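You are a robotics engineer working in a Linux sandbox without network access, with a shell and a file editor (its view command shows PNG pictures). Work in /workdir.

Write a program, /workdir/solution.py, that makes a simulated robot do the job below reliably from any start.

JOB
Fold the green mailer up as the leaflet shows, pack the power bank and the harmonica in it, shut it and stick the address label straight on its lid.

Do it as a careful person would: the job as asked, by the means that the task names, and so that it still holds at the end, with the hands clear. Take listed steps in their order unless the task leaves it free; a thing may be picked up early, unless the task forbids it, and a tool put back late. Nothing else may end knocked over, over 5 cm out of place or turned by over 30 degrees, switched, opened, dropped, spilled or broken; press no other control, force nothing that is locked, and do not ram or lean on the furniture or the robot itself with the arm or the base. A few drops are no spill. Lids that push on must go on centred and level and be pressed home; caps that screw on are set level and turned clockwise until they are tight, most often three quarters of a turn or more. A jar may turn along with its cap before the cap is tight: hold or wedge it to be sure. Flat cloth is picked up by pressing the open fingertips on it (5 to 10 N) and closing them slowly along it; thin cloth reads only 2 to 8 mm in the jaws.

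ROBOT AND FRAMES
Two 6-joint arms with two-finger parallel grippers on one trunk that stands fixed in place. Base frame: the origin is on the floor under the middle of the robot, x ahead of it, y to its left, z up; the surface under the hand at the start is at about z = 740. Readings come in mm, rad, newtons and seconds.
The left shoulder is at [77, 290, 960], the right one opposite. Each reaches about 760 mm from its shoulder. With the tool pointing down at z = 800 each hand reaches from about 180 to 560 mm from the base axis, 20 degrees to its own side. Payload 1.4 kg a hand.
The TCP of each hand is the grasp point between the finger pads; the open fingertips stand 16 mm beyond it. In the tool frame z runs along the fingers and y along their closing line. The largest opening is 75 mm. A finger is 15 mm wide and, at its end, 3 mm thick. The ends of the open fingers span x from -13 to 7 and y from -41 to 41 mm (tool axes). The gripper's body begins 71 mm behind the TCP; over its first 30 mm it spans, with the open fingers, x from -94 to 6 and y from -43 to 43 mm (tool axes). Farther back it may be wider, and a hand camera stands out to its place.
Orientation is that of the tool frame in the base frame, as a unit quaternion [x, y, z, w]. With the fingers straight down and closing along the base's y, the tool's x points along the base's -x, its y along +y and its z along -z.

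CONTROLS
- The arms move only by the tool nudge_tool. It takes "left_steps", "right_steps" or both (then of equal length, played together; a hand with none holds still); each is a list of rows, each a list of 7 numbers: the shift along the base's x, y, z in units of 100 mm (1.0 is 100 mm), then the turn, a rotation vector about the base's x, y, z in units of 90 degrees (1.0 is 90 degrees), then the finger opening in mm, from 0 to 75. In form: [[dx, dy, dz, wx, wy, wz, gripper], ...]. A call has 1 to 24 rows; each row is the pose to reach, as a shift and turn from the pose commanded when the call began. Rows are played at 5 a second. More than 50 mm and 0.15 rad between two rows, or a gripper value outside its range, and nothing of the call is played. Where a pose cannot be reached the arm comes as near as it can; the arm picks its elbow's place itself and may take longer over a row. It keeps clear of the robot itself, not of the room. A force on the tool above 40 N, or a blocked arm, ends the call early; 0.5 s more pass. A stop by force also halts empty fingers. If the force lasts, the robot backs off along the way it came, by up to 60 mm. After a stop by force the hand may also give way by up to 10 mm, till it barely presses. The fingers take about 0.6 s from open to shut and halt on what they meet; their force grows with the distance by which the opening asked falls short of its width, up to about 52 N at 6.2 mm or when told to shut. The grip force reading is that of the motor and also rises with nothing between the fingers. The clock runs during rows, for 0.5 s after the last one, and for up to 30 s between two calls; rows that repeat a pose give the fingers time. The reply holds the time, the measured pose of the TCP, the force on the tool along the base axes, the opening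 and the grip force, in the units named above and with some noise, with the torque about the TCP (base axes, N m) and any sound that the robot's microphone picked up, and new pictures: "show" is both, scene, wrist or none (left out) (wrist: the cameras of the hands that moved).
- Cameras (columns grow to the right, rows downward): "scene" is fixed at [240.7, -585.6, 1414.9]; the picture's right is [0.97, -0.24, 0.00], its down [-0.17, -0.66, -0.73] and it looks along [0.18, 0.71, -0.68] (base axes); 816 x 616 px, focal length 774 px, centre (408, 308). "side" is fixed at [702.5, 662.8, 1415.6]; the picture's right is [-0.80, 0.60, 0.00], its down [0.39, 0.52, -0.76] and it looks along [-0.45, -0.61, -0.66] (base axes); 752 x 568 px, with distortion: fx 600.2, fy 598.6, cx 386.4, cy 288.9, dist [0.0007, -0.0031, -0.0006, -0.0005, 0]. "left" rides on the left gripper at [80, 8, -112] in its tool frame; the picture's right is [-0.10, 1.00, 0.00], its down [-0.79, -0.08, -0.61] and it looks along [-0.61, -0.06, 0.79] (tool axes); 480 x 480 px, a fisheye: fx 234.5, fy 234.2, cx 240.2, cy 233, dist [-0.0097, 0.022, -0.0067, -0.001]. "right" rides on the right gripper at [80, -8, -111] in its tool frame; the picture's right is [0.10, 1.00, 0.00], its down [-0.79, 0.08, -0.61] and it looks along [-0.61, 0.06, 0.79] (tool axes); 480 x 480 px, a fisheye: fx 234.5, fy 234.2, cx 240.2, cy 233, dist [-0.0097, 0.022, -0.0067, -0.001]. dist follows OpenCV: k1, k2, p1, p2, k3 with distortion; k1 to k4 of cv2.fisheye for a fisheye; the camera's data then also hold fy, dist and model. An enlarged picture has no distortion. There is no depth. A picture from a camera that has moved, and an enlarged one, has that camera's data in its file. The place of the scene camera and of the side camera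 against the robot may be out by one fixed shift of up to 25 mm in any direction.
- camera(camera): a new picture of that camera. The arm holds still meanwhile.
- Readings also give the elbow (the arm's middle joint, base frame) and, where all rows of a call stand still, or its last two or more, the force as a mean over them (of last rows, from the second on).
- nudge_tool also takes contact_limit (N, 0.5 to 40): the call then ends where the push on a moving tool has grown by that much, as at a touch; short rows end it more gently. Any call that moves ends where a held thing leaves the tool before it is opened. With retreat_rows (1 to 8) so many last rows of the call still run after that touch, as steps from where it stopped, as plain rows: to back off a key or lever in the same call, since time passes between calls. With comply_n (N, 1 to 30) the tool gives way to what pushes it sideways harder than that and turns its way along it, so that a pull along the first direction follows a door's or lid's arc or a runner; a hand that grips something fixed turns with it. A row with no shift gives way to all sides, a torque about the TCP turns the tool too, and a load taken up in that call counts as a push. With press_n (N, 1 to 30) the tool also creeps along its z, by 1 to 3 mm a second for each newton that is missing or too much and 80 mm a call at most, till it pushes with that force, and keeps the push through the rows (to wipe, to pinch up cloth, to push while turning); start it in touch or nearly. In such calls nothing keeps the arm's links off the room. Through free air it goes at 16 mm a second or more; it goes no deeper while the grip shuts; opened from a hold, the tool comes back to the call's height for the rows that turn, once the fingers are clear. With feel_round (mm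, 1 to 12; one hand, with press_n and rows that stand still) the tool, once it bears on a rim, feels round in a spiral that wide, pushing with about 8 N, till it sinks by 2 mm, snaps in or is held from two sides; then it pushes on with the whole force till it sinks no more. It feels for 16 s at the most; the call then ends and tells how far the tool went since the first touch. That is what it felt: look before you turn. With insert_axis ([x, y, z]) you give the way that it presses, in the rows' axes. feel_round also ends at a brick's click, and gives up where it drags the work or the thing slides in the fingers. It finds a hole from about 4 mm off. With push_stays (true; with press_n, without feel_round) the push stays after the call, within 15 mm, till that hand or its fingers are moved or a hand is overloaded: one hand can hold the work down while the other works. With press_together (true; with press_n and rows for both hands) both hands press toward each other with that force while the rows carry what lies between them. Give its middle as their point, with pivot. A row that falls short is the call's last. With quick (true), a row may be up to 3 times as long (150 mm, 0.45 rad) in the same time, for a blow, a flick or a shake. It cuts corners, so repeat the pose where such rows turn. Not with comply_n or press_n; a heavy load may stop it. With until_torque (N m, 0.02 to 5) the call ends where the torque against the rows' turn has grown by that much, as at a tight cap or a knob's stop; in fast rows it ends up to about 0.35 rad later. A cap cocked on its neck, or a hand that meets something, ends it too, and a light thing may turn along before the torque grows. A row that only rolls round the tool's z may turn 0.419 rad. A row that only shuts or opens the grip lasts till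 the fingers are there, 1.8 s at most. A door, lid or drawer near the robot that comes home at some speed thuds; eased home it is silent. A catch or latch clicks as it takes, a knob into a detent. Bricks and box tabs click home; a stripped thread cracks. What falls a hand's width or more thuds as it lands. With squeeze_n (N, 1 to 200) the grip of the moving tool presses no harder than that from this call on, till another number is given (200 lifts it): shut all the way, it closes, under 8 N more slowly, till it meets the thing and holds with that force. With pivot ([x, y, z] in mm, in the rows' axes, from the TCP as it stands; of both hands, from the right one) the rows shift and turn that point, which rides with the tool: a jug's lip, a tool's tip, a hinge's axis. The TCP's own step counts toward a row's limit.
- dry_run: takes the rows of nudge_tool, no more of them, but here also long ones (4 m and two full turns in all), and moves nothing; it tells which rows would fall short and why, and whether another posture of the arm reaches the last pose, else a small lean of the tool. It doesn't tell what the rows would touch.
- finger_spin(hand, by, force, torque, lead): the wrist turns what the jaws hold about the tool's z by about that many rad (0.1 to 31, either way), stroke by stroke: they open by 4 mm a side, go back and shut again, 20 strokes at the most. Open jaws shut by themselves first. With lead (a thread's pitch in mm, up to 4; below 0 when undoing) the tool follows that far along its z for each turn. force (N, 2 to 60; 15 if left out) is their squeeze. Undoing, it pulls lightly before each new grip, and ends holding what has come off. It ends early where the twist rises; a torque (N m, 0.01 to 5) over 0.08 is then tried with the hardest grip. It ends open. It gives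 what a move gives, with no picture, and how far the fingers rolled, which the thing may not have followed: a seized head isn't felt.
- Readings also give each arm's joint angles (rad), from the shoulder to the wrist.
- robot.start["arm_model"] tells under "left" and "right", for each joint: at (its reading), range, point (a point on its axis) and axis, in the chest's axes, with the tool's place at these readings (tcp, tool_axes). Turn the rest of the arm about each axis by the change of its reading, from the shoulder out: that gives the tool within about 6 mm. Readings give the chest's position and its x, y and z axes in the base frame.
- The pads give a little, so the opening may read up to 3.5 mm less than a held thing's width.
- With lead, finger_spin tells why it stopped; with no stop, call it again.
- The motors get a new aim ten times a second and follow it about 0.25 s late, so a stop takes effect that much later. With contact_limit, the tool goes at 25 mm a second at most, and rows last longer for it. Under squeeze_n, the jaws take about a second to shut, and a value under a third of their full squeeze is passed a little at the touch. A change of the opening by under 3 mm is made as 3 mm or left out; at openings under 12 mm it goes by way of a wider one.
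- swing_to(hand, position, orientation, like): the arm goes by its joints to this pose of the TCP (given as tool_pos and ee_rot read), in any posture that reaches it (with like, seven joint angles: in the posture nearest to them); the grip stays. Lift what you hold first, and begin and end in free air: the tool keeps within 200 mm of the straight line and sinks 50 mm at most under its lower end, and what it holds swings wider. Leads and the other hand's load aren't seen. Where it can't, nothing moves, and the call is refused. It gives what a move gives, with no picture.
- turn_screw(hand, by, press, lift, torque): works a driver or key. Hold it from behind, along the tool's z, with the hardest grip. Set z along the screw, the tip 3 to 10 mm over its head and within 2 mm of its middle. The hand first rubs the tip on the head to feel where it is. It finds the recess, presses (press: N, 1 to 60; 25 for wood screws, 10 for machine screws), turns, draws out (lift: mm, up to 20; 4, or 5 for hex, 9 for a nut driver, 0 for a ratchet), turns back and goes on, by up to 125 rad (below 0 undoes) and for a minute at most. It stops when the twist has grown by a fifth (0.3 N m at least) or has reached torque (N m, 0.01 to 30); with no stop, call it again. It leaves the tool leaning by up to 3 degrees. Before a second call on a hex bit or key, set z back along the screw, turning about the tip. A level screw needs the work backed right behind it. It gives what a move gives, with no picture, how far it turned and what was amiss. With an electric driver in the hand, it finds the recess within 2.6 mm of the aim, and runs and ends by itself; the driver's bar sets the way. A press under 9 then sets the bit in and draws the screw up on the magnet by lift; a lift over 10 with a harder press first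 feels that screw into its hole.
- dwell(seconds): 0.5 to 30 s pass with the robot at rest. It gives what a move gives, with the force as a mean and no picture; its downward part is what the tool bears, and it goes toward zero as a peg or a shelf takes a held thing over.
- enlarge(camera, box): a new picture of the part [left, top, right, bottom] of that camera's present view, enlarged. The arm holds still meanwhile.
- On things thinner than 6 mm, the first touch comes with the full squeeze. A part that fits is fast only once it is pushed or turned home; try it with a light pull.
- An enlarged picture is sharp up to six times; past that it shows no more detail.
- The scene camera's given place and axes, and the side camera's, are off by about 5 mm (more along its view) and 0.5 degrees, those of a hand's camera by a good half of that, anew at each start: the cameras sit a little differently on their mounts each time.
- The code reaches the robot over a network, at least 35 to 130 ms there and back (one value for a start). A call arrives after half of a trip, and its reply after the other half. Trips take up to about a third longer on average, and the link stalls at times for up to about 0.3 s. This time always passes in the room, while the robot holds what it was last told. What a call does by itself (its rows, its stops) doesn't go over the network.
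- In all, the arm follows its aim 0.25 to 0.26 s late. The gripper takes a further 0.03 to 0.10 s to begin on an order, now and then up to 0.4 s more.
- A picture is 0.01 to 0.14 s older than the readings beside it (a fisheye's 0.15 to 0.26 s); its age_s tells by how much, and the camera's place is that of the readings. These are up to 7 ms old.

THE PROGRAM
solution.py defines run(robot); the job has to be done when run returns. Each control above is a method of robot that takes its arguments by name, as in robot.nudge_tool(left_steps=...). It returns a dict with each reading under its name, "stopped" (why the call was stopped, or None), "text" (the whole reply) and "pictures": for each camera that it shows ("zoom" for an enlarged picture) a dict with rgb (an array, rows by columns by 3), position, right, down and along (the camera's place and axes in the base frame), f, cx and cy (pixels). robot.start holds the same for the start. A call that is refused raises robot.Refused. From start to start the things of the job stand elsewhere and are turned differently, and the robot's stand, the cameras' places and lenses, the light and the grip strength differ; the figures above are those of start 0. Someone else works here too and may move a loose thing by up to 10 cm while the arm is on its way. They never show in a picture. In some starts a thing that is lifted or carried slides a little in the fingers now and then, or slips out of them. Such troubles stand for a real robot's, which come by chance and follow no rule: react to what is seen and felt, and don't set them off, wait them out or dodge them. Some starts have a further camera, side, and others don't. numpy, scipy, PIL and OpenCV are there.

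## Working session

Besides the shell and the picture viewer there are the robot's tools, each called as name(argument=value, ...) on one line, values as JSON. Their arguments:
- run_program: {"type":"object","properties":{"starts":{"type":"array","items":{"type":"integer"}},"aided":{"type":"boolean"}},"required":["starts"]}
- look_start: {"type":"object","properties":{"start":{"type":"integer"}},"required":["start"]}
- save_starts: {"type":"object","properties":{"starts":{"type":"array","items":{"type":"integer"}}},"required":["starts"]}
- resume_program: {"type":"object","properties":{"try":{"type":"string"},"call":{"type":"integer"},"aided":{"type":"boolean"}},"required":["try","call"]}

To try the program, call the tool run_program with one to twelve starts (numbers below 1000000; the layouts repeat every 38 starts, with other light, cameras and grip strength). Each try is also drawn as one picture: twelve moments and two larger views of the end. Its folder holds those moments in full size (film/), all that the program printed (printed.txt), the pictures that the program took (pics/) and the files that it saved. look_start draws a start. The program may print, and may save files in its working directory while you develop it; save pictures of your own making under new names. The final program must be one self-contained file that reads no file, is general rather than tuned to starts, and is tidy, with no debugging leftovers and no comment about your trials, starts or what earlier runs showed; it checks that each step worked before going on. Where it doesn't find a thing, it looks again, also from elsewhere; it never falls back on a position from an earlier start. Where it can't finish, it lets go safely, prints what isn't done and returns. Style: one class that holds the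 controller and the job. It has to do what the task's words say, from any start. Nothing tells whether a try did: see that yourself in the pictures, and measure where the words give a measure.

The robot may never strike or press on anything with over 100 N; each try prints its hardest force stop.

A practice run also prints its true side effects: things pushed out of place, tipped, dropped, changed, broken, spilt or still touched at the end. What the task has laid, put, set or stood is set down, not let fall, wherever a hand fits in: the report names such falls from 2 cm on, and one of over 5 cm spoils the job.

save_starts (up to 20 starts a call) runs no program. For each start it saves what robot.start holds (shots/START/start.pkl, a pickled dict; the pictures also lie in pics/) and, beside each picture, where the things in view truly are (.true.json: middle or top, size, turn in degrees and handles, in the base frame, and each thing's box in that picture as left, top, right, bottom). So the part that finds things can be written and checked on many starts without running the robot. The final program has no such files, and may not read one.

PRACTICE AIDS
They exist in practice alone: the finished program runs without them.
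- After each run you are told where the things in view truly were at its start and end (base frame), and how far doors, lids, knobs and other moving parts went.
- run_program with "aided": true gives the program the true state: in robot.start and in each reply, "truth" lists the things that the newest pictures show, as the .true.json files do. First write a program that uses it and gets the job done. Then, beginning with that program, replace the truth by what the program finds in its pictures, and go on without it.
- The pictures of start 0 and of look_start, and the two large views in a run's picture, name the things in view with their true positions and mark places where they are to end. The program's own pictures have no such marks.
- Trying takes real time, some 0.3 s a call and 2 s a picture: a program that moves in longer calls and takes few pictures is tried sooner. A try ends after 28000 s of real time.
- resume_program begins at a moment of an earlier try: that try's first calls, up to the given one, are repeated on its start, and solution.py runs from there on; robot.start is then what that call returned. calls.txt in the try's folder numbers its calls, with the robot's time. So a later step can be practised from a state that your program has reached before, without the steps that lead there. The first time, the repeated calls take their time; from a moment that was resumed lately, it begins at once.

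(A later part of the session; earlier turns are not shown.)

```bash
cd /workdir; sed -n 1,420p dev/job.py
```

```text
from core import *
import contextlib

WIDTH = {"power bank": 46, "harmonica": 28}
# Where each thing is laid in the mailer (x, y, heading), and how far the hand leans for it.
PACKING = {"power bank": (-45, 3, -90, 27), "harmonica": (36, 0, -135, 32)}
# Where a fingertip pins the mailer down, as for the right hand: the point and the hand's attitude.
PINS = {"middle": ((15, 2), (-15, 16, -12)), "base": ((45, 32), (-25, 28, -10)), "flap": ((195, 0), (-90, 20, -10))}
READY = ((235, -40, 140), -80, 15, -15)
# The point about which the flat blank turns in the least room.
PIVOT = np.array([0.0, 46.0])
# The room that each stage needs when the right hand does it: left, right, near, far and lowest height, in the mailer's frame.
ROOM = {
    "back": [(-226, 226, -60, 60, 0), (-156, 156, -118, 210, 0), (-90, 90, 210, 286, 0), (156, 275, 95, 225, 0),
             (150, 290, 225, 270, 20), (230, 320, -10, 270, 42), (320, 355, 110, 180, 72)],
    "walls": [(-226, 226, -60, 60, 0), (-160, 160, -118, 170, 0), (-226, 226, 60, 130, 14), (-285, 285, -110, 185, 32),
              (150, 265, 185, 250, 80), (-142, 142, 170, 240, 100)],
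    "side": [(-226, 226, -60, 60, 0), (226, 272, -40, 10, 0), (272, 355, -40, 68, 22), (275, 345, -140, -105, 70),
             (-142, 142, 60, 200, 120)],
    "lid": [(-105, 105, -60, 60, 0), (-280, 280, -75, 70, 62), (-142, 142, 60, 200, 120)],
}


def rest_after(most):
    """The angle to which a crease springs back from the furthest that it has been folded."""
    return max(0.0, 0.6 * (most - 13))


def wrapped(angle):
    return (angle + 180) % 360 - 180


def between(angle, table):
    """Interpolates the rows (angle, values...) of a table."""
    table = np.array(table, float)
    return np.array([np.interp(angle, table[:, 0], column) for column in table[:, 1:].T])


class Job(MailerJob):

    def prepare(self):
        self.most = dict.fromkeys(NAMES, 0.0)
        self.load = dict.fromkeys(HANDS, 0.0)
        self.views, self.places, self.holder, self.carried = [], {}, (None, None), {}
        self.boxed, self.seen, self.latched = False, self.state.copy(), dict.fromkeys(HANDS, 0)

    # ---- touching the mailer

    def at(self, hand, point, heading, lean_x=0.0, lean_y=0.0):
        """A fingertip pose given in the mailer's frame as for the right hand, and mirrored for the left."""
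        side = SIDE[hand]
        return self.box() @ hold_at(np.multiply(point, [side, 1, 1]), heading if side > 0 else -180 - heading,
                                    side * lean_x, lean_y)

    def toward(self, hand, vector):
        return self.box()[:3, :3] @ np.multiply(vector, [SIDE[hand], 1, 1])

    def local(self, hand, point=None):
        point = self.tip(hand)[:3, 3] if point is None else point
        return apply(inverse(self.box()), point) * [SIDE[hand], 1, 1]

    def folded(self, angles):
        state = self.state.copy()
        for name, angle in angles.items():
            state[FOLD_AT[name]] = angle
        return self.panel_frames(state)

    def creased(self, name, angle):
        self.most[name] = max(self.most[name], angle)
        self.state[FOLD_AT[name]] = rest_after(self.most[name])

    def ready(self, hand):
        """Takes the hand up and out to its side of the mailer."""
        self.move(hand, self.at(hand, *READY), opening=0, step=35, rest=3)

    def press(self, hand, pose, force):
        """Sets the shut fingers down at a pose and bears on it."""
        self.move(hand, frame(UP * 8) @ pose, opening=0, step=15)
        self.settle(hand, 1.5)
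        self.play({hand: self.track(hand, [pose], 3, push=-2 * UP) + [(pose, 0, -f * UP) for f in (4, force / 2, force)]}, False)
        self.load[hand] = force

    def ease(self, hand, *poses, step=12):
        """Takes the push off the hand where it is, then goes on through the poses."""
        here = self.goal[hand] = self.tip(hand)
        rows = [(here, self.grip[hand], -self.load[hand] * share * UP) for share in (0.5, 0.15, 0)]
        self.load[hand] = 0
        self.play({hand: rows + self.track(hand, poses, step)}, False)

    def hold(self, hand, point, attitude, force=18, over=75, height=CARD):
        pose = self.at(hand, (*point, height), *attitude)
        self.move(hand, frame(UP * over) @ pose, opening=0)
        self.press(hand, pose, force)

    def let_go(self, hand, over=75):
        self.ease(hand, frame(UP * 15) @ self.tip(hand), frame(UP * over) @ self.goal[hand])
        self.ready(hand)

    def lift(self, hand, edge, y, radius, attitude, angle, radial=6.0):
        """Raises a flap that lies on the table by the friction of the fingertips on its outer edge."""
        def pose(x, z, t=0):
            return self.at(hand, (x, y, z), *between(t, attitude))

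        edge += 2.5
        self.move(hand, pose(edge + 6, 50), opening=0)
        self.move(hand, pose(edge + 6, 10), step=15)
        self.settle(hand, 1.5)
        self.move(hand, pose(edge + 6, 0), step=3, push=-4 * UP, rest=0)
        self.play({hand: [(pose(edge + 4 * (1 - k), 0), 0, self.toward(hand, [-radial * k, 0, -5]))
                          for k in (0.15, 0.3, 0.5, 0.75, 1)]}, False)
        pivot = self.local(hand) - [radius, 0, 0]
        self.trace("loaded", hand, self.local(hand))
        reached, along = 0.0, 1.5
        for _ in range(25):
            rows = []
            for t in np.minimum(reached + np.array([2, 4, 7, 10]), angle + 3):
                c, s = np.cos(t * DEG), np.sin(t * DEG)
                rows.append((pose(pivot[0] + radius * c, pivot[2] + radius * s, t), 0,
                             self.toward(hand, [-radial * c - along * s, 0, along * c - radial * s])))
            self.play({hand: rows}, False, rest=0)
            arm = self.local(hand) - pivot
            before, reached = reached, np.arctan2(arm[2], arm[0]) / DEG
            self.trace("", hand, arm, reached, along)
            if np.hypot(arm[0], arm[2]) < radius - 10 or reached > angle - 3:
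                break
            along += 0.7 * np.clip((7 - (reached - before)) / 5, -1, 1)
        x, _, z = self.local(hand)
        self.ease(hand, pose(x + 14, z + 3, reached), pose(x + 30, z + 15, reached), step=7)
        return reached

    def finger_pose(self, hand, point, attitude, opening, roll=0.0):
        """The hand's pose that puts the end of its lower finger's pad at a point."""
        pose = self.at(hand, point, *attitude)
        pose[:3, :3] = turn(self.box()[:3, 0] * roll * DEG) @ pose[:3, :3]
        return pose @ frame([0, opening / 2 * np.sign(pose[2, 1]), 0])

    def finger(self, hand):
        """Where the end of the lower finger's pad is."""
        tip = self.tip(hand)
        return self.local(hand, apply(tip, [0, -self.grip[hand] / 2 * np.sign(tip[2, 1]), 0]))

    def drive(self, hand, row, values, push, most, chunk=4):
        """Follows rows (pose, opening, way, side push), pushing along the way as hard as it takes to keep up."""
        parts = np.array_split(values, max(1, len(values) // chunk))
        for part in parts:
            rows = [row(value) for value in part]
            for _ in range(5):
                self.play({hand: [(pose, opening, way * push + side) for pose, opening, way, side in rows]}, False, rest=0)
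                behind = (rows[-1][0][:3, 3] - self.tip(hand)[:3, 3]) @ rows[-1][2]
                self.trace("", hand, part[-1], behind, push)
                if push >= most or behind < 2 and part is parts[-1]:
                    break
                push, rows = np.clip(push + 0.18 * behind, 0, most), rows[-1:]
                if behind < 6 and part is not parts[-1]:
                    break
        return push, behind

    def release(self, hand, row, values, push):
        """Goes back along such rows, easing the push off."""
        shares = np.clip(np.linspace(0.8, -0.3, len(values)), 0, 1)
        self.play({hand: [(pose, opening, (way * push + side) * share)
                          for (pose, opening, way, side), share in zip(map(row, values), shares)]}, False, rest=0)

    def sweep(self, hand, name, on, path, last, push, most, clear, enter=None, leave=None, wait=0):
        """Folds a crease to an angle by pushing on the outside of a panel, and lets it spring back."""
        _, point, axis, _, _ = PANELS[name]

        def row(angle, beside=None, back=0.0):
            frames = self.folded({name: angle})
            x, y, off, *attitude = between(angle, path)
            place = apply(frames[on], [(beside or x) * SIDE[hand], y, -off])
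            way = np.cross(frames[name][:3, :3] @ axis, place - apply(frames[name], point))
            pose = self.at(hand, self.local(hand, place), *attitude) @ frame([0, 0, -back])
            pose[2, 3] = max(pose[2, 3], TABLE + 5)
            return pose, 0, unit(way), 0

        first = self.fold(name) - clear
        self.move(hand, frame(UP * 70) @ row(first, enter, 10)[0], opening=0)
        self.move(hand, row(first, enter)[0], row(first)[0], step=10, free=False, rest=0)
        push, behind = self.drive(hand, row, np.linspace(first, last, int((last - first) / 4))[1:], push, most)
        if wait:
            self.robot.dwell(seconds=wait)
        self.trace("swept", hand, push, behind)
        self.creased(name, last - 3)
        first = self.fold(name) - clear
        self.release(hand, row, np.linspace(last, first, 12), push)
        self.move(hand, row(first, leave)[0], row(first, leave, 60)[0], step=15, free=False)

    # ---- finding things

    def above(self, hand, x, y, z, heading, lean_x=0.0, lean_y=0.0):
        """A fingertip pose given in the base frame as for the left hand, and mirrored for the right."""
        side = -SIDE[hand]
        return hold_at((x, side * y, z), side * heading, lean_x, side * lean_y)

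    def park(self, hand):
        self.move(hand, self.above(hand, 290, 340, 950, 180), step=40, rest=3)

    def upright(self, hand, point):
        """The pose in which a hand most easily points down at a place."""
        out = np.subtract(point[:2], self.model[hand]["point"][0, :2])
        lean = -unit(out) * np.interp(np.linalg.norm(out), [340, 620], [0, 30]) + [np.interp(point[0], [235, 330], [24, 0]), 0]
        return hold_at(point, 180 + 0.5 * np.arctan2(out[1], out[0]) / DEG, *lean)

    def loosen(self, shift, angle, folds=()):
        """Lets the estimate allow for the mailer's having moved, and for its folds' having changed."""
        self.spread[BOX_AT, BOX_AT] += np.diag([shift, shift, angle]) ** 2
        for name, change in dict(folds).items():
            self.spread[FOLD_AT[name], FOLD_AT[name]] += change ** 2

    def find_blank(self, view):
        """Seeks the flat blank anywhere in a picture and fits the estimate to it."""
        share, place = self.match_blank(view)
        if share < 0.45:
            return False
        place[2] = self.state[58] + wrapped(place[2] - self.state[58])
        if not self.views or np.linalg.norm((place - self.state[BOX_AT]) * [1, 1, 4]) > (45 if len(self.views) > 4 else 110):
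            self.state[BOX_AT] = place
            self.loosen(30, 8)
        guess = self.state.copy()
        guess[BOX_AT] = place
        found = self.absorb(view, (14, 10, 7, 5, 3, 2.5, 2.5), guess) > 40
        if found:
            self.views.append(view)
        return found

    def survey(self):
        """Looks over the table with both hands."""
        for hand in HANDS:
            self.swing(hand, self.above(hand, 290, 340, 950, 180))
        views = []
        for hand in HANDS:
            for pose in ((340, 90, 930, 175, 0, 0), (380, 50, 890, 95, -25, 12), (390, 330, 900, 255, -25, -8), (300, 450, 910, 190, -5, -14)):
                self.move(hand, self.above(hand, *pose), opening=75, step=35, rest=2)
                views.append(self.look(hand))
                self.find_blank(views[-1])
            self.park(hand)
        if len({view["hand"] for view in self.views}) < 2:
            raise Unfinished("the flat mailer is not in sight")
        self.chart(views)

    def calibrate(self):
        """Looks at the flat blank from close by and in many postures, to learn the arms' errors."""
        for hand in HANDS:
            for point, *attitude in (((-40, 10, 130), -80, 0, 0), ((40, 70, 60), -20, 10, -20), ((-20, 10, 55), -110, 25, -10),
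                                     ((70, -30, 60), 0, 0, 5), ((20, 120, 60), -60, 10, -30), ((120, 70, 90), -90, 50, 0), READY):
                with contextlib.suppress(Unfinished):
                    self.move(hand, self.at(hand, point, *attitude), opening=0, step=35, rest=3)
                    view = self.look(hand)
                    if self.absorb(view, (10, 6, 3, 2.5)) < 25:
                        self.find_blank(view)

    def chart(self, views):
        """Finds the table's top, the leaflet, the label on its feeder and the things to pack."""
        self.table_colour = {hand: self.learn_table([view for view in self.views if view["hand"] == hand]) for hand in HANDS}
        table, white = (self.evidence(views, kind, TABLE) for kind in ("table", "white"))
        blank = distance_from(drawn([laid(outline, self.state[BOX_AT]) for outline in BLANK]))
        parts = cv2.connectedComponents(cv2.morphologyEx(np.uint8(table > 0), cv2.MORPH_OPEN, disc(2)))[1]
        top = drawn([cv2.convexHull(np.float32(GRID[np.isin(parts, parts[(blank < 40) & (parts > 0)])]))[:, 0]])
        self.table = distance_from(1 - top) - distance_from(top)
        layers = [(table, [rectangle(-215, 215, -24, -4)], []), ((white - table) / 2, [rectangle(-210, 210, 4, 36)], []),
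                  (table, [rectangle(x, x + 24, -12, 8) for x in (-249, 225)], [])]
        score, leaflet = best_place(layers, range(-180, 1, 2), (self.table > 40) & (blank > 10))
        self.trace("leaflet", None, score, leaflet)
        self.behind = np.zeros_like(top)
        if score > 0.3:
            self.behind = drawn([laid(rectangle(-222, 222, 0, 400), leaflet)])
            leaning = placed(leaflet) @ frame(axes=turn(np.array([62 * DEG, 0, 0]))) @ frame([0, 140, -40])
            self.obstacles["leaflet"] = (leaning, np.array([224, 180, 44.0]))
        for name in ("label", *ITEMS):
            if not self.spot(name, views):
                self.search(name)
        self.obstacles["feeder"] = (placed(self.places["label"]) @ frame([0, 29, 30]), np.array([68, 78, 53.0]))

    def footprint(self, name, margin=0.0):
        outline = rectangle(-60 - margin, 60 + margin, -20 - margin, 100 + margin) if name == "label" else self.outline(name, margin + 3)
        return laid(outline, self.places[name])

    def spot(self, name, views):
        """Seeks a thing in some pictures, and tells whether it is found."""
        taken = self.behind | drawn([self.footprint(other, 10) for other in self.places if other != name])
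        score, place = self.match_thing(name, views, (self.table > 10) & (taken == 0))
        self.trace(name, None, score, place)
        if score > 0.4:
            self.places[name] = place
        return score > 0.4

    def search(self, name):
        """Looks for a thing from one place after another."""
        for hand in HANDS[::-1] if name == "label" else HANDS:
            aside = -SIDE[hand] * self.state[57] + 270
            for x, y, heading in ((340, 0, 180), (470, 30, 185), (280, 170, 215), (200, 280, 240), (400, 190, 200)):
                pose = self.upright(hand, self.above(hand, x, max(aside, 240) + y, 930, 0)[:3, 3])
                if self.ease_of(hand, pose, 75) > 0:
                    self.move(hand, pose, opening=75, rest=2)
                    if self.spot(name, [self.look(hand)]):
                        return
            self.park(hand)
        raise Unfinished(f"the {name} is not in sight")

    def sight(self, hand, name):
        """Measures a thing's place from where the hand is, and tells how far off it was (None: it isn't there)."""
        view, before = self.look(hand), self.places[name]
        place = self.fit_thing(name, view, before)
        if place is None and self.spot(name, [view]):
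            place = self.fit_thing(name, view, self.places[name])
        if place is None:
            return None
        self.places[name] = place
        return np.linalg.norm([*(place - before)[:2], wrapped(2 * (place[2] - before[2])) / 2])

    # ---- making room

    def ease_of(self, hand, pose, opening):
        """How much room the arm has in a pose, to its joints' ends (degrees) and to the things around."""
        q, miss = self.motors_for(hand, pose, self.joints[hand])
        limits, balls = self.model[hand]["range"], self.arm_balls(hand, q, opening)
        gap = min(block_gaps(block, balls)[0].min() for block in self.blocks(hand))
        return min((q - limits[:, 0]).min() / DEG - 1, (limits[:, 1] - q).min() / DEG - 1, q[2] / DEG - 50, gap) - max(miss - 1, 0)

    def site(self, stage, hand, x, before):
        """The best place for the mailer in a stage that a hand does, its cost, and the table that the stage takes up."""
        zones = [(rectangle(*zone[:4]) * [SIDE[hand], 1], zone[4]) for zone in ROOM[stage]]
        points = np.array([(*(a + s * (b - a)), z) for outline, z in zones for a, b in zip(outline, np.roll(outline, 1, 0))
                           for s in np.arange(0, 1, 40 / max(np.linalg.norm(b - a), 40))])
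        places = np.stack(np.meshgrid(x + np.arange(-40, 81, 10), np.arange(-220, 181, 10), np.arange(-102, -77, 3)), -1).reshape(-1, 3)
        flat = laid(points[:, :2], places)
        balls = np.c_[flat.reshape(-1, 2), np.tile(points[:, 2] + TABLE, len(places)), np.zeros(flat[..., 0].size)]
        cost = shortfall(places[:, 0], x, 16) + ((places[:, 0] - x) / 50) ** 2 + (places[:, 1] / 110) ** 2 + (places[:, 1] / 165) ** 8
        cost += ((places[:, 2] + 90) / 7) ** 2 + (((places - before)[:, :2] / 160) ** 2).sum(1)
        for block in self.obstacles.values():
            cost += shortfall(block_gaps(block, balls)[0].reshape(len(places), -1).min(1), 10, 6)
        cost += shortfall(on_map(self.table, laid(rectangle(-215, 215, -60, 60), places)).min(1), 10, 8)
        best = cost.argmin()
        return places[best].astype(float), cost[best], drawn([laid(outline, places[best]) for outline, z in zones if z < 30])

    def plan(self):
        """Chooses where each stage is done, and the hand that starts the back wall."""
        self.sites = {}
        self.sites["walls"], cost, self.needed = self.site("walls", "right", 400, [400, 0, 0])
        choices = {hand: self.site("back", hand, 345, self.sites["walls"]) for hand in HANDS}
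        self.first = min(HANDS, key=lambda hand: choices[hand][1] + 2 * (hand == "right"))
        self.sites["back"], self.needed = choices[self.first][0], self.needed | choices[self.first][2]
        costs, before = [cost, choices[self.first][1]], self.sites["walls"]
        for hand in HANDS:
            self.sites[hand], cost, taken = self.site("side", hand, 395, before)
            before, self.needed = self.sites[hand], self.needed | taken
            costs.append(cost)
        self.sites["lid"], cost, _ = self.site("lid", "right", 390, before)
        self.trace("plan", None, self.first, *self.sites.values(), costs + [cost])

    def route(self, goal):
        """Places, in small steps, by which the flat blank gets to a goal without touching anything."""
        def path(shift, spin, wait, shares):
            centres = ends[0] + np.outer(shares, ends[1] - ends[0]) + np.outer(np.minimum(4 * np.minimum(shares, 1 - shares), 1), shift)
            yaws = here[2] + spin * np.clip((shares - wait) / (1 - 2 * wait), 0, 1)
            return np.c_[laid(-PIVOT, np.c_[centres, yaws]), yaws]

        def cost(choice):
            places = path(*choice, np.linspace(0, 1, 25)[1:])
            points, centres = laid(rim, places), laid(PIVOT, places)
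            return (shortfall(on_map(room, points).min(1), 22, 6) + 0.3 * (on_map(items, points).min(1) < 15)
                    + shortfall(on_map(self.table, points).min(1), 0, 50) + shortfall(points[..., 0].min(1), 110, 15)
                    + shortfall(centres[:, 0], 340, 40) + shortfall(-centres[:, 0], -480, 40) + (centres[:, 1] / 300) ** 2
                    ).mean() + np.linalg.norm(choice[0]) / 200 + abs(choice[1]) / 90 + choice[2] / 5

        here = self.state[BOX_AT]
        ends, spin = laid(PIVOT, [here, goal]), wrapped(goal[2] - here[2])
        rim = np.array([a + s * (b - a) for outline in BLANK for a, b in zip(outline, np.roll(outline, 1, 0)) for s in (0, 0.5)])
        blocked = self.behind | drawn([self.footprint("label")])
        room, items = distance_from(blocked) - distance_from(1 - blocked), distance_from(drawn(map(self.footprint, ITEMS)))
        best = min((((x, y), angle, wait) for x in range(-120, 121, 30) for y in range(-180, 181, 30)
                    for angle in (spin, spin - 360 * np.sign(spin)) for wait in (0, 0.25)), key=cost)
        length = np.linalg.norm(ends[1] - ends[0]) + 4 * np.linalg.norm(best[0]) + 3 * abs(best[1]) / (1 - 2 * best[2])
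        self.trace("route", None, best[0], best[1], best[2], cost(best))
        return path(*best, np.linspace(0, 1, int(length / 9) + 3))

    def touch_points(self, path, points):
        """Two of some points on the mailer by which the hands can lead it along a path, and how awkward they are."""
        world = laid(points, path[np.linspace(0, len(path) - 1, 6).astype(int)])
        room = distance_from(self.behind) + 35, distance_from(drawn([self.footprint("label")]))
        cost = (shortfall(world[..., 0], 260, 15) + shortfall(on_map(self.table, world), 20, 5)
                + shortfall(on_map(np.minimum(*room), world), 85, 12))
        left, right = ((cost + shortfall(-np.linalg.norm(world - self.model[hand]["point"][0, :2], axis=-1), -500, 25)).max(0) for hand in HANDS)
        cost = left[:, None] + right + shortfall((world[:, :, None, 1] - world[:, None, :, 1]).min(0), 170, 12)
        cost += shortfall(np.linalg.norm(points[:, None] - points, axis=-1), 290, 130) + (((points[:, None] + points) / 300) ** 2).sum(-1) / 2
        return dict(zip(HANDS, points[list(np.unravel_index(cost.argmin(), cost.shape))])), cost.min()

    def slide(self, path, points, height=CARD, force=7.0):
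        """Slides the mailer along a path under one fingertip of each hand."""
        places = {hand: np.c_[laid(points[hand], path), np.full(len(path), TABLE + height)] for hand in HANDS}
        poses = {hand: [self.upright(hand, place) for place in places[hand]] for hand in HANDS}
        for hand in HANDS:
            self.move(hand, frame(UP * 120) @ poses[hand][0], frame(UP * 30) @ poses[hand][0], opening=0, step=35)
        for hand in HANDS:
            self.press(hand, poses[hand][0], force)
        ways = {hand: unit(np.gradient(places[hand], axis=0)) for hand in HANDS}
        self.play({hand: [(pose, 0, force * (0.33 * way - UP)) for pose, way in zip(poses[hand], ways[hand])] for hand in HANDS}, False)
        self.trace("slid", "left")
        for hand in HANDS:
            self.ease(hand, frame(UP * 15) @ self.tip(hand))
        self.state[BOX_AT] = path[-1]
        self.loosen(12, 5)

    def bring(self):
        """Makes room, and brings the flat blank to where the folding starts."""
        goal = self.sites["back"]
        points = np.stack(np.meshgrid(np.arange(-210, 211, 15), np.arange(-105, 271, 15)), -1).reshape(-1, 2)
        points = points[np.all([np.any([inside(outline, points + step) for outline in BLANK], 0)
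                                for step in rectangle(-12, 12, -12, 12)], 0) & (abs(abs(points[:, 0]) - 97) > 12)]
        for _ in range(8):
            path = self.route(goal)
            needed = self.needed | drawn([outline for panel in BLANK for outline in laid(panel, path)])
            for name in ITEMS:
                self.put_aside(name, needed)
            miss = self.state[BOX_AT] - goal
            if np.linalg.norm(miss[:2]) < 11 and abs(wrapped(miss[2])) < 3.5:
                self.state[58] = goal[2] + wrapped(miss[2])
                return
            path = path[abs(path[:, 2] - path[0, 2]) < 68]
```

```bash
cd /workdir; sed -n 420,800p dev/job.py
```

```text
            path = path[abs(path[:, 2] - path[0, 2]) < 68]
            while (found := self.touch_points(path, points))[1] > 2.5 and len(path) > 6:
                path = path[:int(0.8 * len(path))]
            self.trace("stroke", None, path[-1], *found[0].values(), found[1])
            self.slide(path, found[0])
            for hand in HANDS:
                self.move(hand, frame(UP * 60) @ self.goal[hand], self.upright(hand, [*self.goal[hand][:2, 3], TABLE + 170]), rest=2)
            if not any([self.find_blank(self.look(hand)) for hand in HANDS]):
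                raise Unfinished("the flat mailer is lost from sight")
            self.trace("blank", None, self.state[BOX_AT])
            for hand in HANDS:
                self.park(hand)
        raise Unfinished("the flat mailer does not slide into place")

    # ---- carrying the things to pack

    def grasp(self, place, lean, height=TABLE):
        """The pose that takes a thing across its width, with the wrist leaning along it."""
        return hold_at((*place[:2], height + 5), place[2]) @ frame(axes=turn(np.array([0, -lean, 0]) * DEG))

    def best_grasp(self, name, leans, place=None):
        """The easiest way to take a thing: the ease, the hand, the half turn and the lean."""
        place = self.places[name] if place is None else place
        hand = "left" if place[1] > self.state[57] else "right"
        return max((min(self.ease_of(hand, frame(UP * z) @ self.grasp(place + [0, 0, flip], lean), 72) for z in (0, 90)) - abs(lean) / 10,
                    hand, flip, lean) for flip in (0, 180) for lean in leans)

    def draw_in(self, name, leans):
        """Pulls a thing that is too far out to be taken toward the robot, with the open fingers behind it."""
        place = self.places[name]
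        ease, hand, _, _ = self.best_grasp(name, leans)
        out = place[:2] - self.model[hand]["point"][0, :2]
        if ease > 0 or np.linalg.norm(out) < 470:
            return
        heading = place[2] + 90 * np.sign(out @ laid(np.array([0, -1.0]), [0, 0, place[2]]))
        way = np.r_[np.cos(heading * DEG), np.sin(heading * DEG), 0]
        length = next((length for length in range(30, 150, 15) if self.best_grasp(name, leans, place + length * way)[0] > 8), 150)
        pose, reach = self.grasp([*place[:2], heading], 35, TABLE + 2), THINGS[name][1] + 18
        behind = frame(-(reach + 16) * way) @ pose
        self.trace("draw in", None, name, length)
        self.move(hand, frame(UP * 80 + 60 * way) @ behind, frame(UP * 35) @ behind, opening=50)
        self.move(hand, behind, step=10)
        self.settle(hand, 2)
        self.move(hand, frame((length - reach) * way) @ pose, step=6, push=1.5 * way)
        self.move(hand, frame((length - reach - 15) * way) @ pose, frame((length - reach - 15) * way + UP * 110) @ pose, step=12, rest=2)
        self.places[name] = place + length * way
        if self.sight(hand, name) is None:
            self.search(name)

    def holds(self, hand, name):
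        return abs(self.reply[f"{hand}_opening"] - WIDTH[name] + 1) < 4.5

    def fetch(self, name, leans):
        """Takes a thing off the table. Returns the hand that holds it and that hand's lean."""
        for _ in range(6):
            self.draw_in(name, leans)
            _, hand, flip, lean = self.best_grasp(name, leans)
            heading, opening = self.places[name][2] + flip, min(WIDTH[name] + 32, 75)
            for height, tolerance in ((110, 25), (45, 6), (0, None)):
                pose = self.grasp([*self.places[name][:2], heading + wrapped(2 * (self.places[name][2] - heading)) / 2], lean)
                self.move(hand, frame(UP * height) @ pose, opening=opening, step=25 if height > 50 else 12, rest=2)
                if height == 45:
                    self.settle(hand, 2)
                off = self.sight(hand, name) if height else 0
                if off is None or height and off > tolerance:
                    break
            else:
                self.play({hand: [(pose, opening, None) for opening in (WIDTH[name] + 8, WIDTH[name], 0, 0, 0)]}, False)
                self.carried[hand] = name, pose
                self.move(hand, frame(UP * 15) @ pose, step=8, push=2 * UP)
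                self.trace("gripped", hand, self.reply[f"{hand}_opening"])
                if self.holds(hand, name):
                    return hand, lean
                self.move(hand, frame(UP * 3) @ pose, step=8, free=False)
                self.move(hand, self.goal[hand], opening=opening, rest=2, free=False)
                del self.carried[hand]
            self.move(hand, frame(UP * 110) @ pose)
            if off is None:
                self.search(name)
        raise Unfinished(f"the {name} cannot be taken")

    def lay(self, hand, name, pose):
        """Sets down the thing in the hand, and tells whether it was still there."""
        self.move(hand, frame(UP * 10) @ pose, step=12, free=False, rest=0)
        self.move(hand, pose, step=3, push=-3 * UP)
        held = self.holds(hand, name)
        self.trace("laid", hand, self.reply[f"{hand}_opening"])
        if held and self.tip(hand)[2, 3] > pose[2, 3] + 14:
            raise Unfinished(f"the {name} bears on something")
        self.carried.pop(hand, None)
        self.move(hand, pose, opening=WIDTH[name] + 12, rest=2, free=False)
        return held

    def put_aside(self, name, needed):
        """Moves a thing to a free place if it lies on the cells that are needed, or too awkwardly to be packed."""
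        lean, gap = PACKING[name][3], distance_from(needed)
        for _ in range(3):
            place = self.places[name]
            if gap[drawn([self.footprint(name)]) > 0].min() > 10 and self.best_grasp(name, [lean])[0] > -lean / 10:
                return
            others = distance_from(drawn([self.footprint(other, 60 * (other == "label")) for other in self.places if other != name]))
            side = 1 if place[1] > self.state[57] else -1
            cost = (shortfall(gap, 78, 5) + shortfall(self.table, 60, 8) + shortfall(others, 75, 8) + shortfall(distance_from(self.behind), 95, 10)
                    + shortfall(GRID[..., 0], 330, 50) + shortfall(-np.linalg.norm(GRID - [80, 290 * side], axis=2), -460, 30)
                    + np.linalg.norm(GRID - place[:2], axis=2) / 200)[::4, ::4]
            spots = [np.r_[GRID[::4, ::4].reshape(-1, 2)[k], yaw] for k in cost.argsort(None)[:40:3] for yaw in (45, 90, 135)]
            hand, lean_now = self.fetch(name, (0, -25, 25, 38))
            spot, flip = next(((spot, flip) for spot in spots for flip in (0, 180)
                               if all(self.ease_of(hand, self.grasp(spot + [0, 0, flip], angle), 72) > 3 for angle in (lean, lean_now))),
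                              (spots[1], 0))
            pose = self.grasp(spot + [0, 0, flip], lean_now)
            self.trace("aside", None, name, spot)
            self.move(hand, frame(UP * 30) @ self.goal[hand], frame(UP * 45) @ pose, step=20, free=False)
            held = self.lay(hand, name, pose)
            self.places[name] = spot
            self.move(hand, frame(UP * 110) @ pose, step=15, rest=2)
            if self.sight(hand, name) is None or not held:
                self.search(name)
            self.park(hand)

    # ---- the steps

    def start_back(self, hand):
        """Bends a back ear up a little, slides a finger under it, and raises the back wall."""
        opening, attitude = 42, (-90, 62, 0)
        angle = self.lift(hand, 156.2, 89, 56, [(0, -90, -3, -10), (60, -90, 10, -10)], 41)
        self.creased(f"{hand} back ear", angle)

        def pose(x, z=0.0, angle=0.0):
            c, s = np.cos(angle * DEG), np.sin(angle * DEG)
            return self.finger_pose(hand, (x, 58.9 + 47 * c, 2.5 + z + 47 * s), attitude, opening, min(angle + 3, 32))

        def row(angle):
            way = self.toward(hand, [0, -np.sin(angle * DEG), np.cos(angle * DEG)])
            return pose(93, 0, angle), opening, way, self.toward(hand, [-2, 0, 0])

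        self.move(hand, pose(190, 60), opening=opening)
        self.move(hand, pose(168, 9), step=15)
        self.settle(hand, 1.5)
        self.move(hand, pose(168, -1), step=3, push=-4 * UP)
        self.trace("down", hand, self.finger(hand))
        rows = [(pose(x, -1), opening, self.toward(hand, [np.interp(x, [100, 125], [-6, -1]), 0, np.interp(x, [105, 135], [-2, -4])]))
                for x in range(162, 100, -6)]
        rows += [(pose(x, 0, angle), opening, self.toward(hand, [angle / 4 - 6, 0, angle / 2.5]))
                 for x, angle in ((99, 2), (96, 4), (93, 7), (93, 10), (93, 14))]
        self.play({hand: rows}, False)
        self.trace("wedged", hand, self.finger(hand))
        push, behind = self.drive(hand, row, np.arange(16, 41, 4), 7, 11, chunk=3)
        self.trace("lifted", hand, self.finger(hand))
        self.creased("back", 36)
        self.release(hand, row, np.arange(32, 3, -7), push)
        self.move(hand, pose(175, 2), pose(190, 40), step=15, free=False)

    def sweep_back(self, hand, angle, wait=0):
        path = [(0, 120, 190, 5, -90, 54, -14), (35, 104, 190, 5, -90, 53, -12), (60, 102, 190, 5, -90, 50, -10),
                (97, 102, 190, 5, -90, 45, -4), (128, 70, 114, 5, -90, 40, -3), (170, 65, 106, 5, -90, 30, 0)]
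        self.sweep(hand, "back", "lid", path, angle, 1.5, 12, 14, 156, 156, wait)
        if wait:
            self.state[[FOLD_AT[f"{side} back ear"] for side in HANDS]] = -24
        else:
            self.creased(f"{hand} wing", 42)

    def start_front(self, hand, place):
        """Rocks the mailer onto its lid, takes the raised front wall, carries it to a place and turns it up."""
        other, tilt = OTHER[hand], self.fold("back")

        def on_lid(angle):
            return self.riding("back", self.at(other, (50, 150, CARD), -60, 15, -25), {"back": 0}, {"back": angle})[:3, 3]

        def pose(angle, raised=0.0):
            c, s = np.cos(angle * DEG), np.sin(angle * DEG)
            return self.at(hand, (66, -58.9 - 32 * c, raised + 1.5 + 32 * s), 0, 0, angle - 90)

        axes = self.at(other, (0, 0, 0), -15, 20, -8)[:3, :3]
        self.move(other, frame(on_lid(tilt + 10) + 30 * UP, axes), opening=0)
        self.move(other, *[frame(on_lid(angle), axes) for angle in np.linspace(tilt + 10, 12, 4)], step=10, free=False, rest=0)
        self.press(other, frame(on_lid(0), axes), 8)
        self.trace("tipped", other)
        tilt -= 3
        pinch = self.at(hand, (66, 58.9 - 150 * np.cos(tilt * DEG), 1.5 + 150 * np.sin(tilt * DEG)), 0, 0, -32)
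        taken = self.take(hand, pinch, 48)
        if not taken:
            self.drop(hand)
        self.ease(other, frame(UP * 60) @ self.tip(other))
        self.ready(other)
        if not taken:
            return
        self.move(hand, pose(68, 50), pose(80, 22), step=8, free=False, rest=0)
        self.state[BOX_AT] = place
        self.move(hand, pose(85, 12), pose(95), pose(105), pose(115), step=8, push=-4 * UP)
        self.trace("turned", hand, self.finger(hand))
        self.creased("front", 110)
        self.move(hand, *[pose(angle) for angle in range(105, 59, -15)], step=10, free=False)
        self.drop(hand)

    def crease_front(self, hand):
        def row(angle):
            c, s = np.cos(angle * DEG), np.sin(angle * DEG)
            attitude = between(angle, [(45, 0, 8, -40), (90, 0, 20, -32), (150, 0, 24, -22)])
            pose = self.at(hand, (62, -58.9 - 49 * c - 4 * s, 1.5 + 49 * s - 4 * c), *attitude)
            return pose, 0, self.toward(hand, [0, s, c]), 0

        first = self.fold("front") - 22
        self.move(hand, frame(self.toward(hand, [0, -18, 50])) @ row(first)[0], opening=0)
        self.move(hand, frame(self.toward(hand, [0, -18, 0])) @ row(first)[0], row(first)[0], step=10)
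        push, behind = self.drive(hand, row, np.linspace(first + 4, 159, 28), 0.5, 11)
        self.robot.dwell(seconds=5)
        self.trace("swept", hand, self.finger(hand))
        self.creased("front", 160)
        self.state[[FOLD_AT[f"{side} front ear"] for side in HANDS]] = -34
        self.release(hand, row, np.arange(150, 65, -8), push)
        self.move(hand, frame(UP * 60) @ self.goal[hand], step=15)

    def crease_ear(self, hand, wall):
        paths = {"back": [(-20, 140, 75, 9, -90, 46, 2), (10, 140, 75, 8, -95, 44, 5), (40, 140, 75, 7, -95, 48, 0),
                          (70, 140, 75, 5, -105, 48, -16), (100, 140, 75, 5, -118, 46, -28), (125, 140, 74, 5, -130, 36, -38),
                          (150, 140, 73, 5, -138, 28, -42), (168, 140, 73, 5, -130, 18, -48)],
                 "front": [(-20, 140, -75, 12, -138, -8, -28), (10, 140, -75, 8, -140, -2, -32), (40, 140, -75, 5, -135, 12, -32),
                           (70, 140, -75, 5, -135, 26, -30), (100, 140, -75, 5, -135, 36, -22), (125, 140, -74, 5, -138, 36, -10),
                           (150, 140, -73, 5, -148, 36, 2), (168, 140, -73, 5, -152, 30, 12)]}
        name = f"{hand} {wall} ear"
        self.sweep(hand, name, name, paths[wall], 165, 0.5, 2.5, 15, 175 if wall == "back" and self.fold(name) < 25 else None)

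    def riding(self, name, pose, nominal, actual):
        """Carries a pose along with a panel from one set of fold angles to another."""
        return self.folded(actual)[name] @ inverse(self.folded(nominal)[name]) @ pose

    def front_grip(self, hand, angle=90.0):
        pose = self.at(hand, (62, -58.9, 42), 0, 38) if self.boxed else self.at(hand, (60, -58.9, 36), 0, 23)
        return self.riding("front", pose, {"front": 90}, {"front": angle})

    def take(self, hand, pose, opening=36):
        """Takes a panel between the fingers, and tells whether they hold it."""
        self.move(hand, frame(UP * 30) @ pose @ frame([0, 0, -45]), opening=opening)
        self.move(hand, pose @ frame([0, 0, -40]), step=15)
        self.settle(hand, 2)
        self.move(hand, pose, step=10)
        self.play({hand: [(pose, opening * share, None) for share in (0.7, 0.45, 0.2, 0, 0, 0)]}, False)
        self.trace("taken", hand, self.reply[f"{hand}_opening"])
        return 1 < self.reply[f"{hand}_opening"] < 6

    def drop(self, hand):
        """Opens the fingers where they are and draws them back."""
        self.ease(hand)
        self.move(hand, self.goal[hand], opening=np.clip(self.reply[f"{hand}_opening"] + 12, 30, 75), rest=2, free=False, squeeze_n=200)
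        self.move(hand, self.goal[hand] @ frame([0, 0, -60]), step=12)

    def take_front(self, hand):
        """Takes the front wall between the fingers and sets it upright."""
        if not self.take(hand, self.front_grip(hand, self.fold("front"))):
            raise Unfinished("the front wall is not between the fingers")
        self.state[FOLD_AT["front"]] = 89
        self.set_down(hand)

    def set_down(self, hand, force=14):
        grip = self.front_grip(hand, 89)
        self.play({hand: self.track(hand, [grip], 6) + [(grip, 0, -force * share * UP) for share in (0.3, 0.6, 1)]}, False)
        self.load[hand] = force

    def raise_back(self, hand):
        """Sets the back wall upright by one of its ears."""
        name = f"{hand} back ear"

        def pose(wall, ear):
            return self.riding(name, self.at(hand, (99.9, 22, 28), -90, 0, -47), {"back": 90, name: 90}, {"back": wall, name: ear})

        self.take(hand, pose(self.fold("back"), self.fold(name)))
        self.move(hand, *[pose(angle, 88) for angle in np.linspace(self.fold("back"), 92, 4)], step=5, push=-3 * UP)
        self.trace("back up", hand)
        self.move(hand, pose(87, 88), step=5, free=False)
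        self.drop(hand)
        self.state[FOLD_AT["back"]] = rest_after(self.most["back"])

    def straighten_wing(self, hand):
        name = f"{hand} wing"

        def pose(angle):
            return self.riding(name, self.at(hand, (121, 58.9, 126), 0, 45, 0), {"back": 90, "lid": 0, name: 0}, {name: angle})

        self.take(hand, pose(self.fold(name)))
        self.move(hand, *[pose(angle) for angle in np.linspace(self.fold(name), -18, 4)], step=8, free=False)
        self.trace("wing back", hand)
        self.move(hand, pose(-4), step=8, free=False)
        self.drop(hand)
        self.state[FOLD_AT[name]] = 0

    def side_row(self, hand, total, back=0.0):
        """The row for a side whose three folds add up to the given angle: one finger rolls it, the other backs it."""
        names = [f"{hand} {part}" for part in ("outer", "top", "inner")]
        path = [(8, 208, -22, 5, -90, 42, -8), (45, 210, -16, 5, -90, 38, -10), (90, 210, -8, 5, -90, 22, -15),
                (150, 210, -6, 3, -90, 0, -22), (180, 210, -6, 1.5, -90, 0, -24)]
        frames = self.folded({name: np.clip(total - 90 * k, -90 * (k == 0), 90) for k, name in enumerate(names)})
        x, y, off, *attitude = between(total, path)
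        x, y, z = self.local(hand, apply(frames[names[2]], [x * SIDE[hand], y, -off]))
        opening = np.clip(np.interp(total, [185, 205], [113, 105]) - x, 0, 64)
        pose = self.at(hand, (x, y, max(z, 6)), *attitude)
        pose = pose @ frame([0, opening / 2 * np.sign(pose[:3, 1] @ self.toward(hand, [1, 0, 0])), -back])
        way = frames[names[2]][:3, 2] if total < 180 else -UP
        return pose, opening, way, self.toward(hand, [np.interp(total, [170, 200], [0, -1.5]), 0, 0])

    def carry(self, place, height):
        """Lifts the mailer by its front wall and takes it to a place."""
        hand = self.holder[0]
        self.ease(hand, frame(UP * height) @ self.front_grip(hand, 89), step=8)
        self.state[BOX_AT] = place
        self.move(hand, frame(UP * height) @ self.front_grip(hand, 89), step=10, free=False)
        self.trace("box up", hand)

    def start_side(self, hand):
        """Sets the mailer down with a side flap on the free hand's fingers, and raises that flap."""
        other, row = OTHER[hand], functools.partial(self.side_row, hand)
        self.carry(self.sites[hand], 40)
        under = row(0)[0]
        outside = frame(self.toward(hand, [30, 0, 0])) @ under
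        self.move(hand, frame(UP * 60) @ outside, opening=0)
        self.move(hand, outside, step=12)
        self.settle(hand, 2)
        self.move(hand, under, step=10)
        self.trace("under", hand)
        self.set_down(other)
        self.follow(other)
        self.trace("box down", other)
        push, _ = self.drive(hand, row, np.arange(6, 71, 4), 1.0, 6)
        self.creased(f"{hand} outer", 58)
        self.release(hand, row, np.arange(62, 16, -9), push)
        self.move(hand, row(16, 50)[0], frame(UP * 70) @ row(16, 50)[0], step=15, free=False)

    def rolled(self, hand):
        return self.fold(f"{hand} outer") > 75 and self.fold(f"{hand} top") + self.fold(f"{hand} inner") > 140

    def roll_side(self, hand):
        """Rolls a raised side over the ears and latches it."""
        row, first = functools.partial(self.side_row, hand), max(self.fold(f"{hand} outer") - 12, 8)
        if not self.rolled(hand):
            self.move(hand, frame(UP * 70) @ row(first, 50)[0], row(first, 50)[0], opening=0)
            self.move(hand, row(first)[0], step=12, rest=0)
            self.drive(hand, row, np.arange(first, 262, 5), 1.0, 6)
        else:
            self.move(hand, self.at(hand, (100, -6, 100), -90, 0, -24), opening=40)
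            self.move(hand, self.at(hand, (100, -6, 40), -90, 0, -24), step=10)
        self.trace("rolled", hand)
        for part in ("outer", "top", "inner"):
            self.state[FOLD_AT[f"{hand} {part}"]] = 90
        self.latch(hand)

    def latch(self, hand):
        """Pinches a rolled wall and draws the fingers down it till its tabs click."""
        def pose(z):
            return self.at(hand, (100, -6, z), -90, 0, -24)

        self.clicks = 0
        self.move(hand, pose(25), opening=14, push=-UP)
        for squeeze in (9, 12, 16):
            self.play({hand: [(pose(25), 0, -UP)] * 5}, False, squeeze_n=200)
            self.trace("pinched", hand, self.reply[f"{hand}_opening"], self.reply["t"])
            self.play({hand: [(pose(21), 0, -force * UP) for force in (2, 4, 8, 12, 16, 16)]}, False, squeeze_n=squeeze)
            self.load[hand] = 16
            self.trace("drawn", hand, self.reply[f"{hand}_grip_force"], self.clicks)
            if self.clicks < 2:
                self.play({hand: [(pose(18), 0, -force * UP) for force in (19, 23, 23)]}, False)
                self.load[hand] = 23
                self.trace("drawn", hand, self.reply[f"{hand}_grip_force"], self.clicks)
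            self.ease(hand)
            if self.clicks >= 2:
                break
            self.move(hand, self.goal[hand], pose(25), opening=13, step=5, free=False)
        self.move(hand, self.goal[hand], opening=30, rest=2, free=False, squeeze_n=200)
        self.move(hand, pose(85), step=15, rest=0)
        self.seat(hand)
        self.latched[hand] += 1 + self.clicks

    def seat(self, hand):
        """Presses the inner edge of a wall's top down with the flat of a finger."""
        def pose(z):
            return self.at(hand, (87, -12, z), -90, 58, -14)

        self.move(hand, pose(85), opening=0)
        self.move(hand, pose(63), step=6, rest=0)
        self.play({hand: [(pose(60), 0, self.toward(hand, [-0.1 * f, 0, -f])) for f in (3, 7, 12, 17, 21, 21)]}, False)
        self.load[hand] = 21
        self.trace("seated", hand)
```

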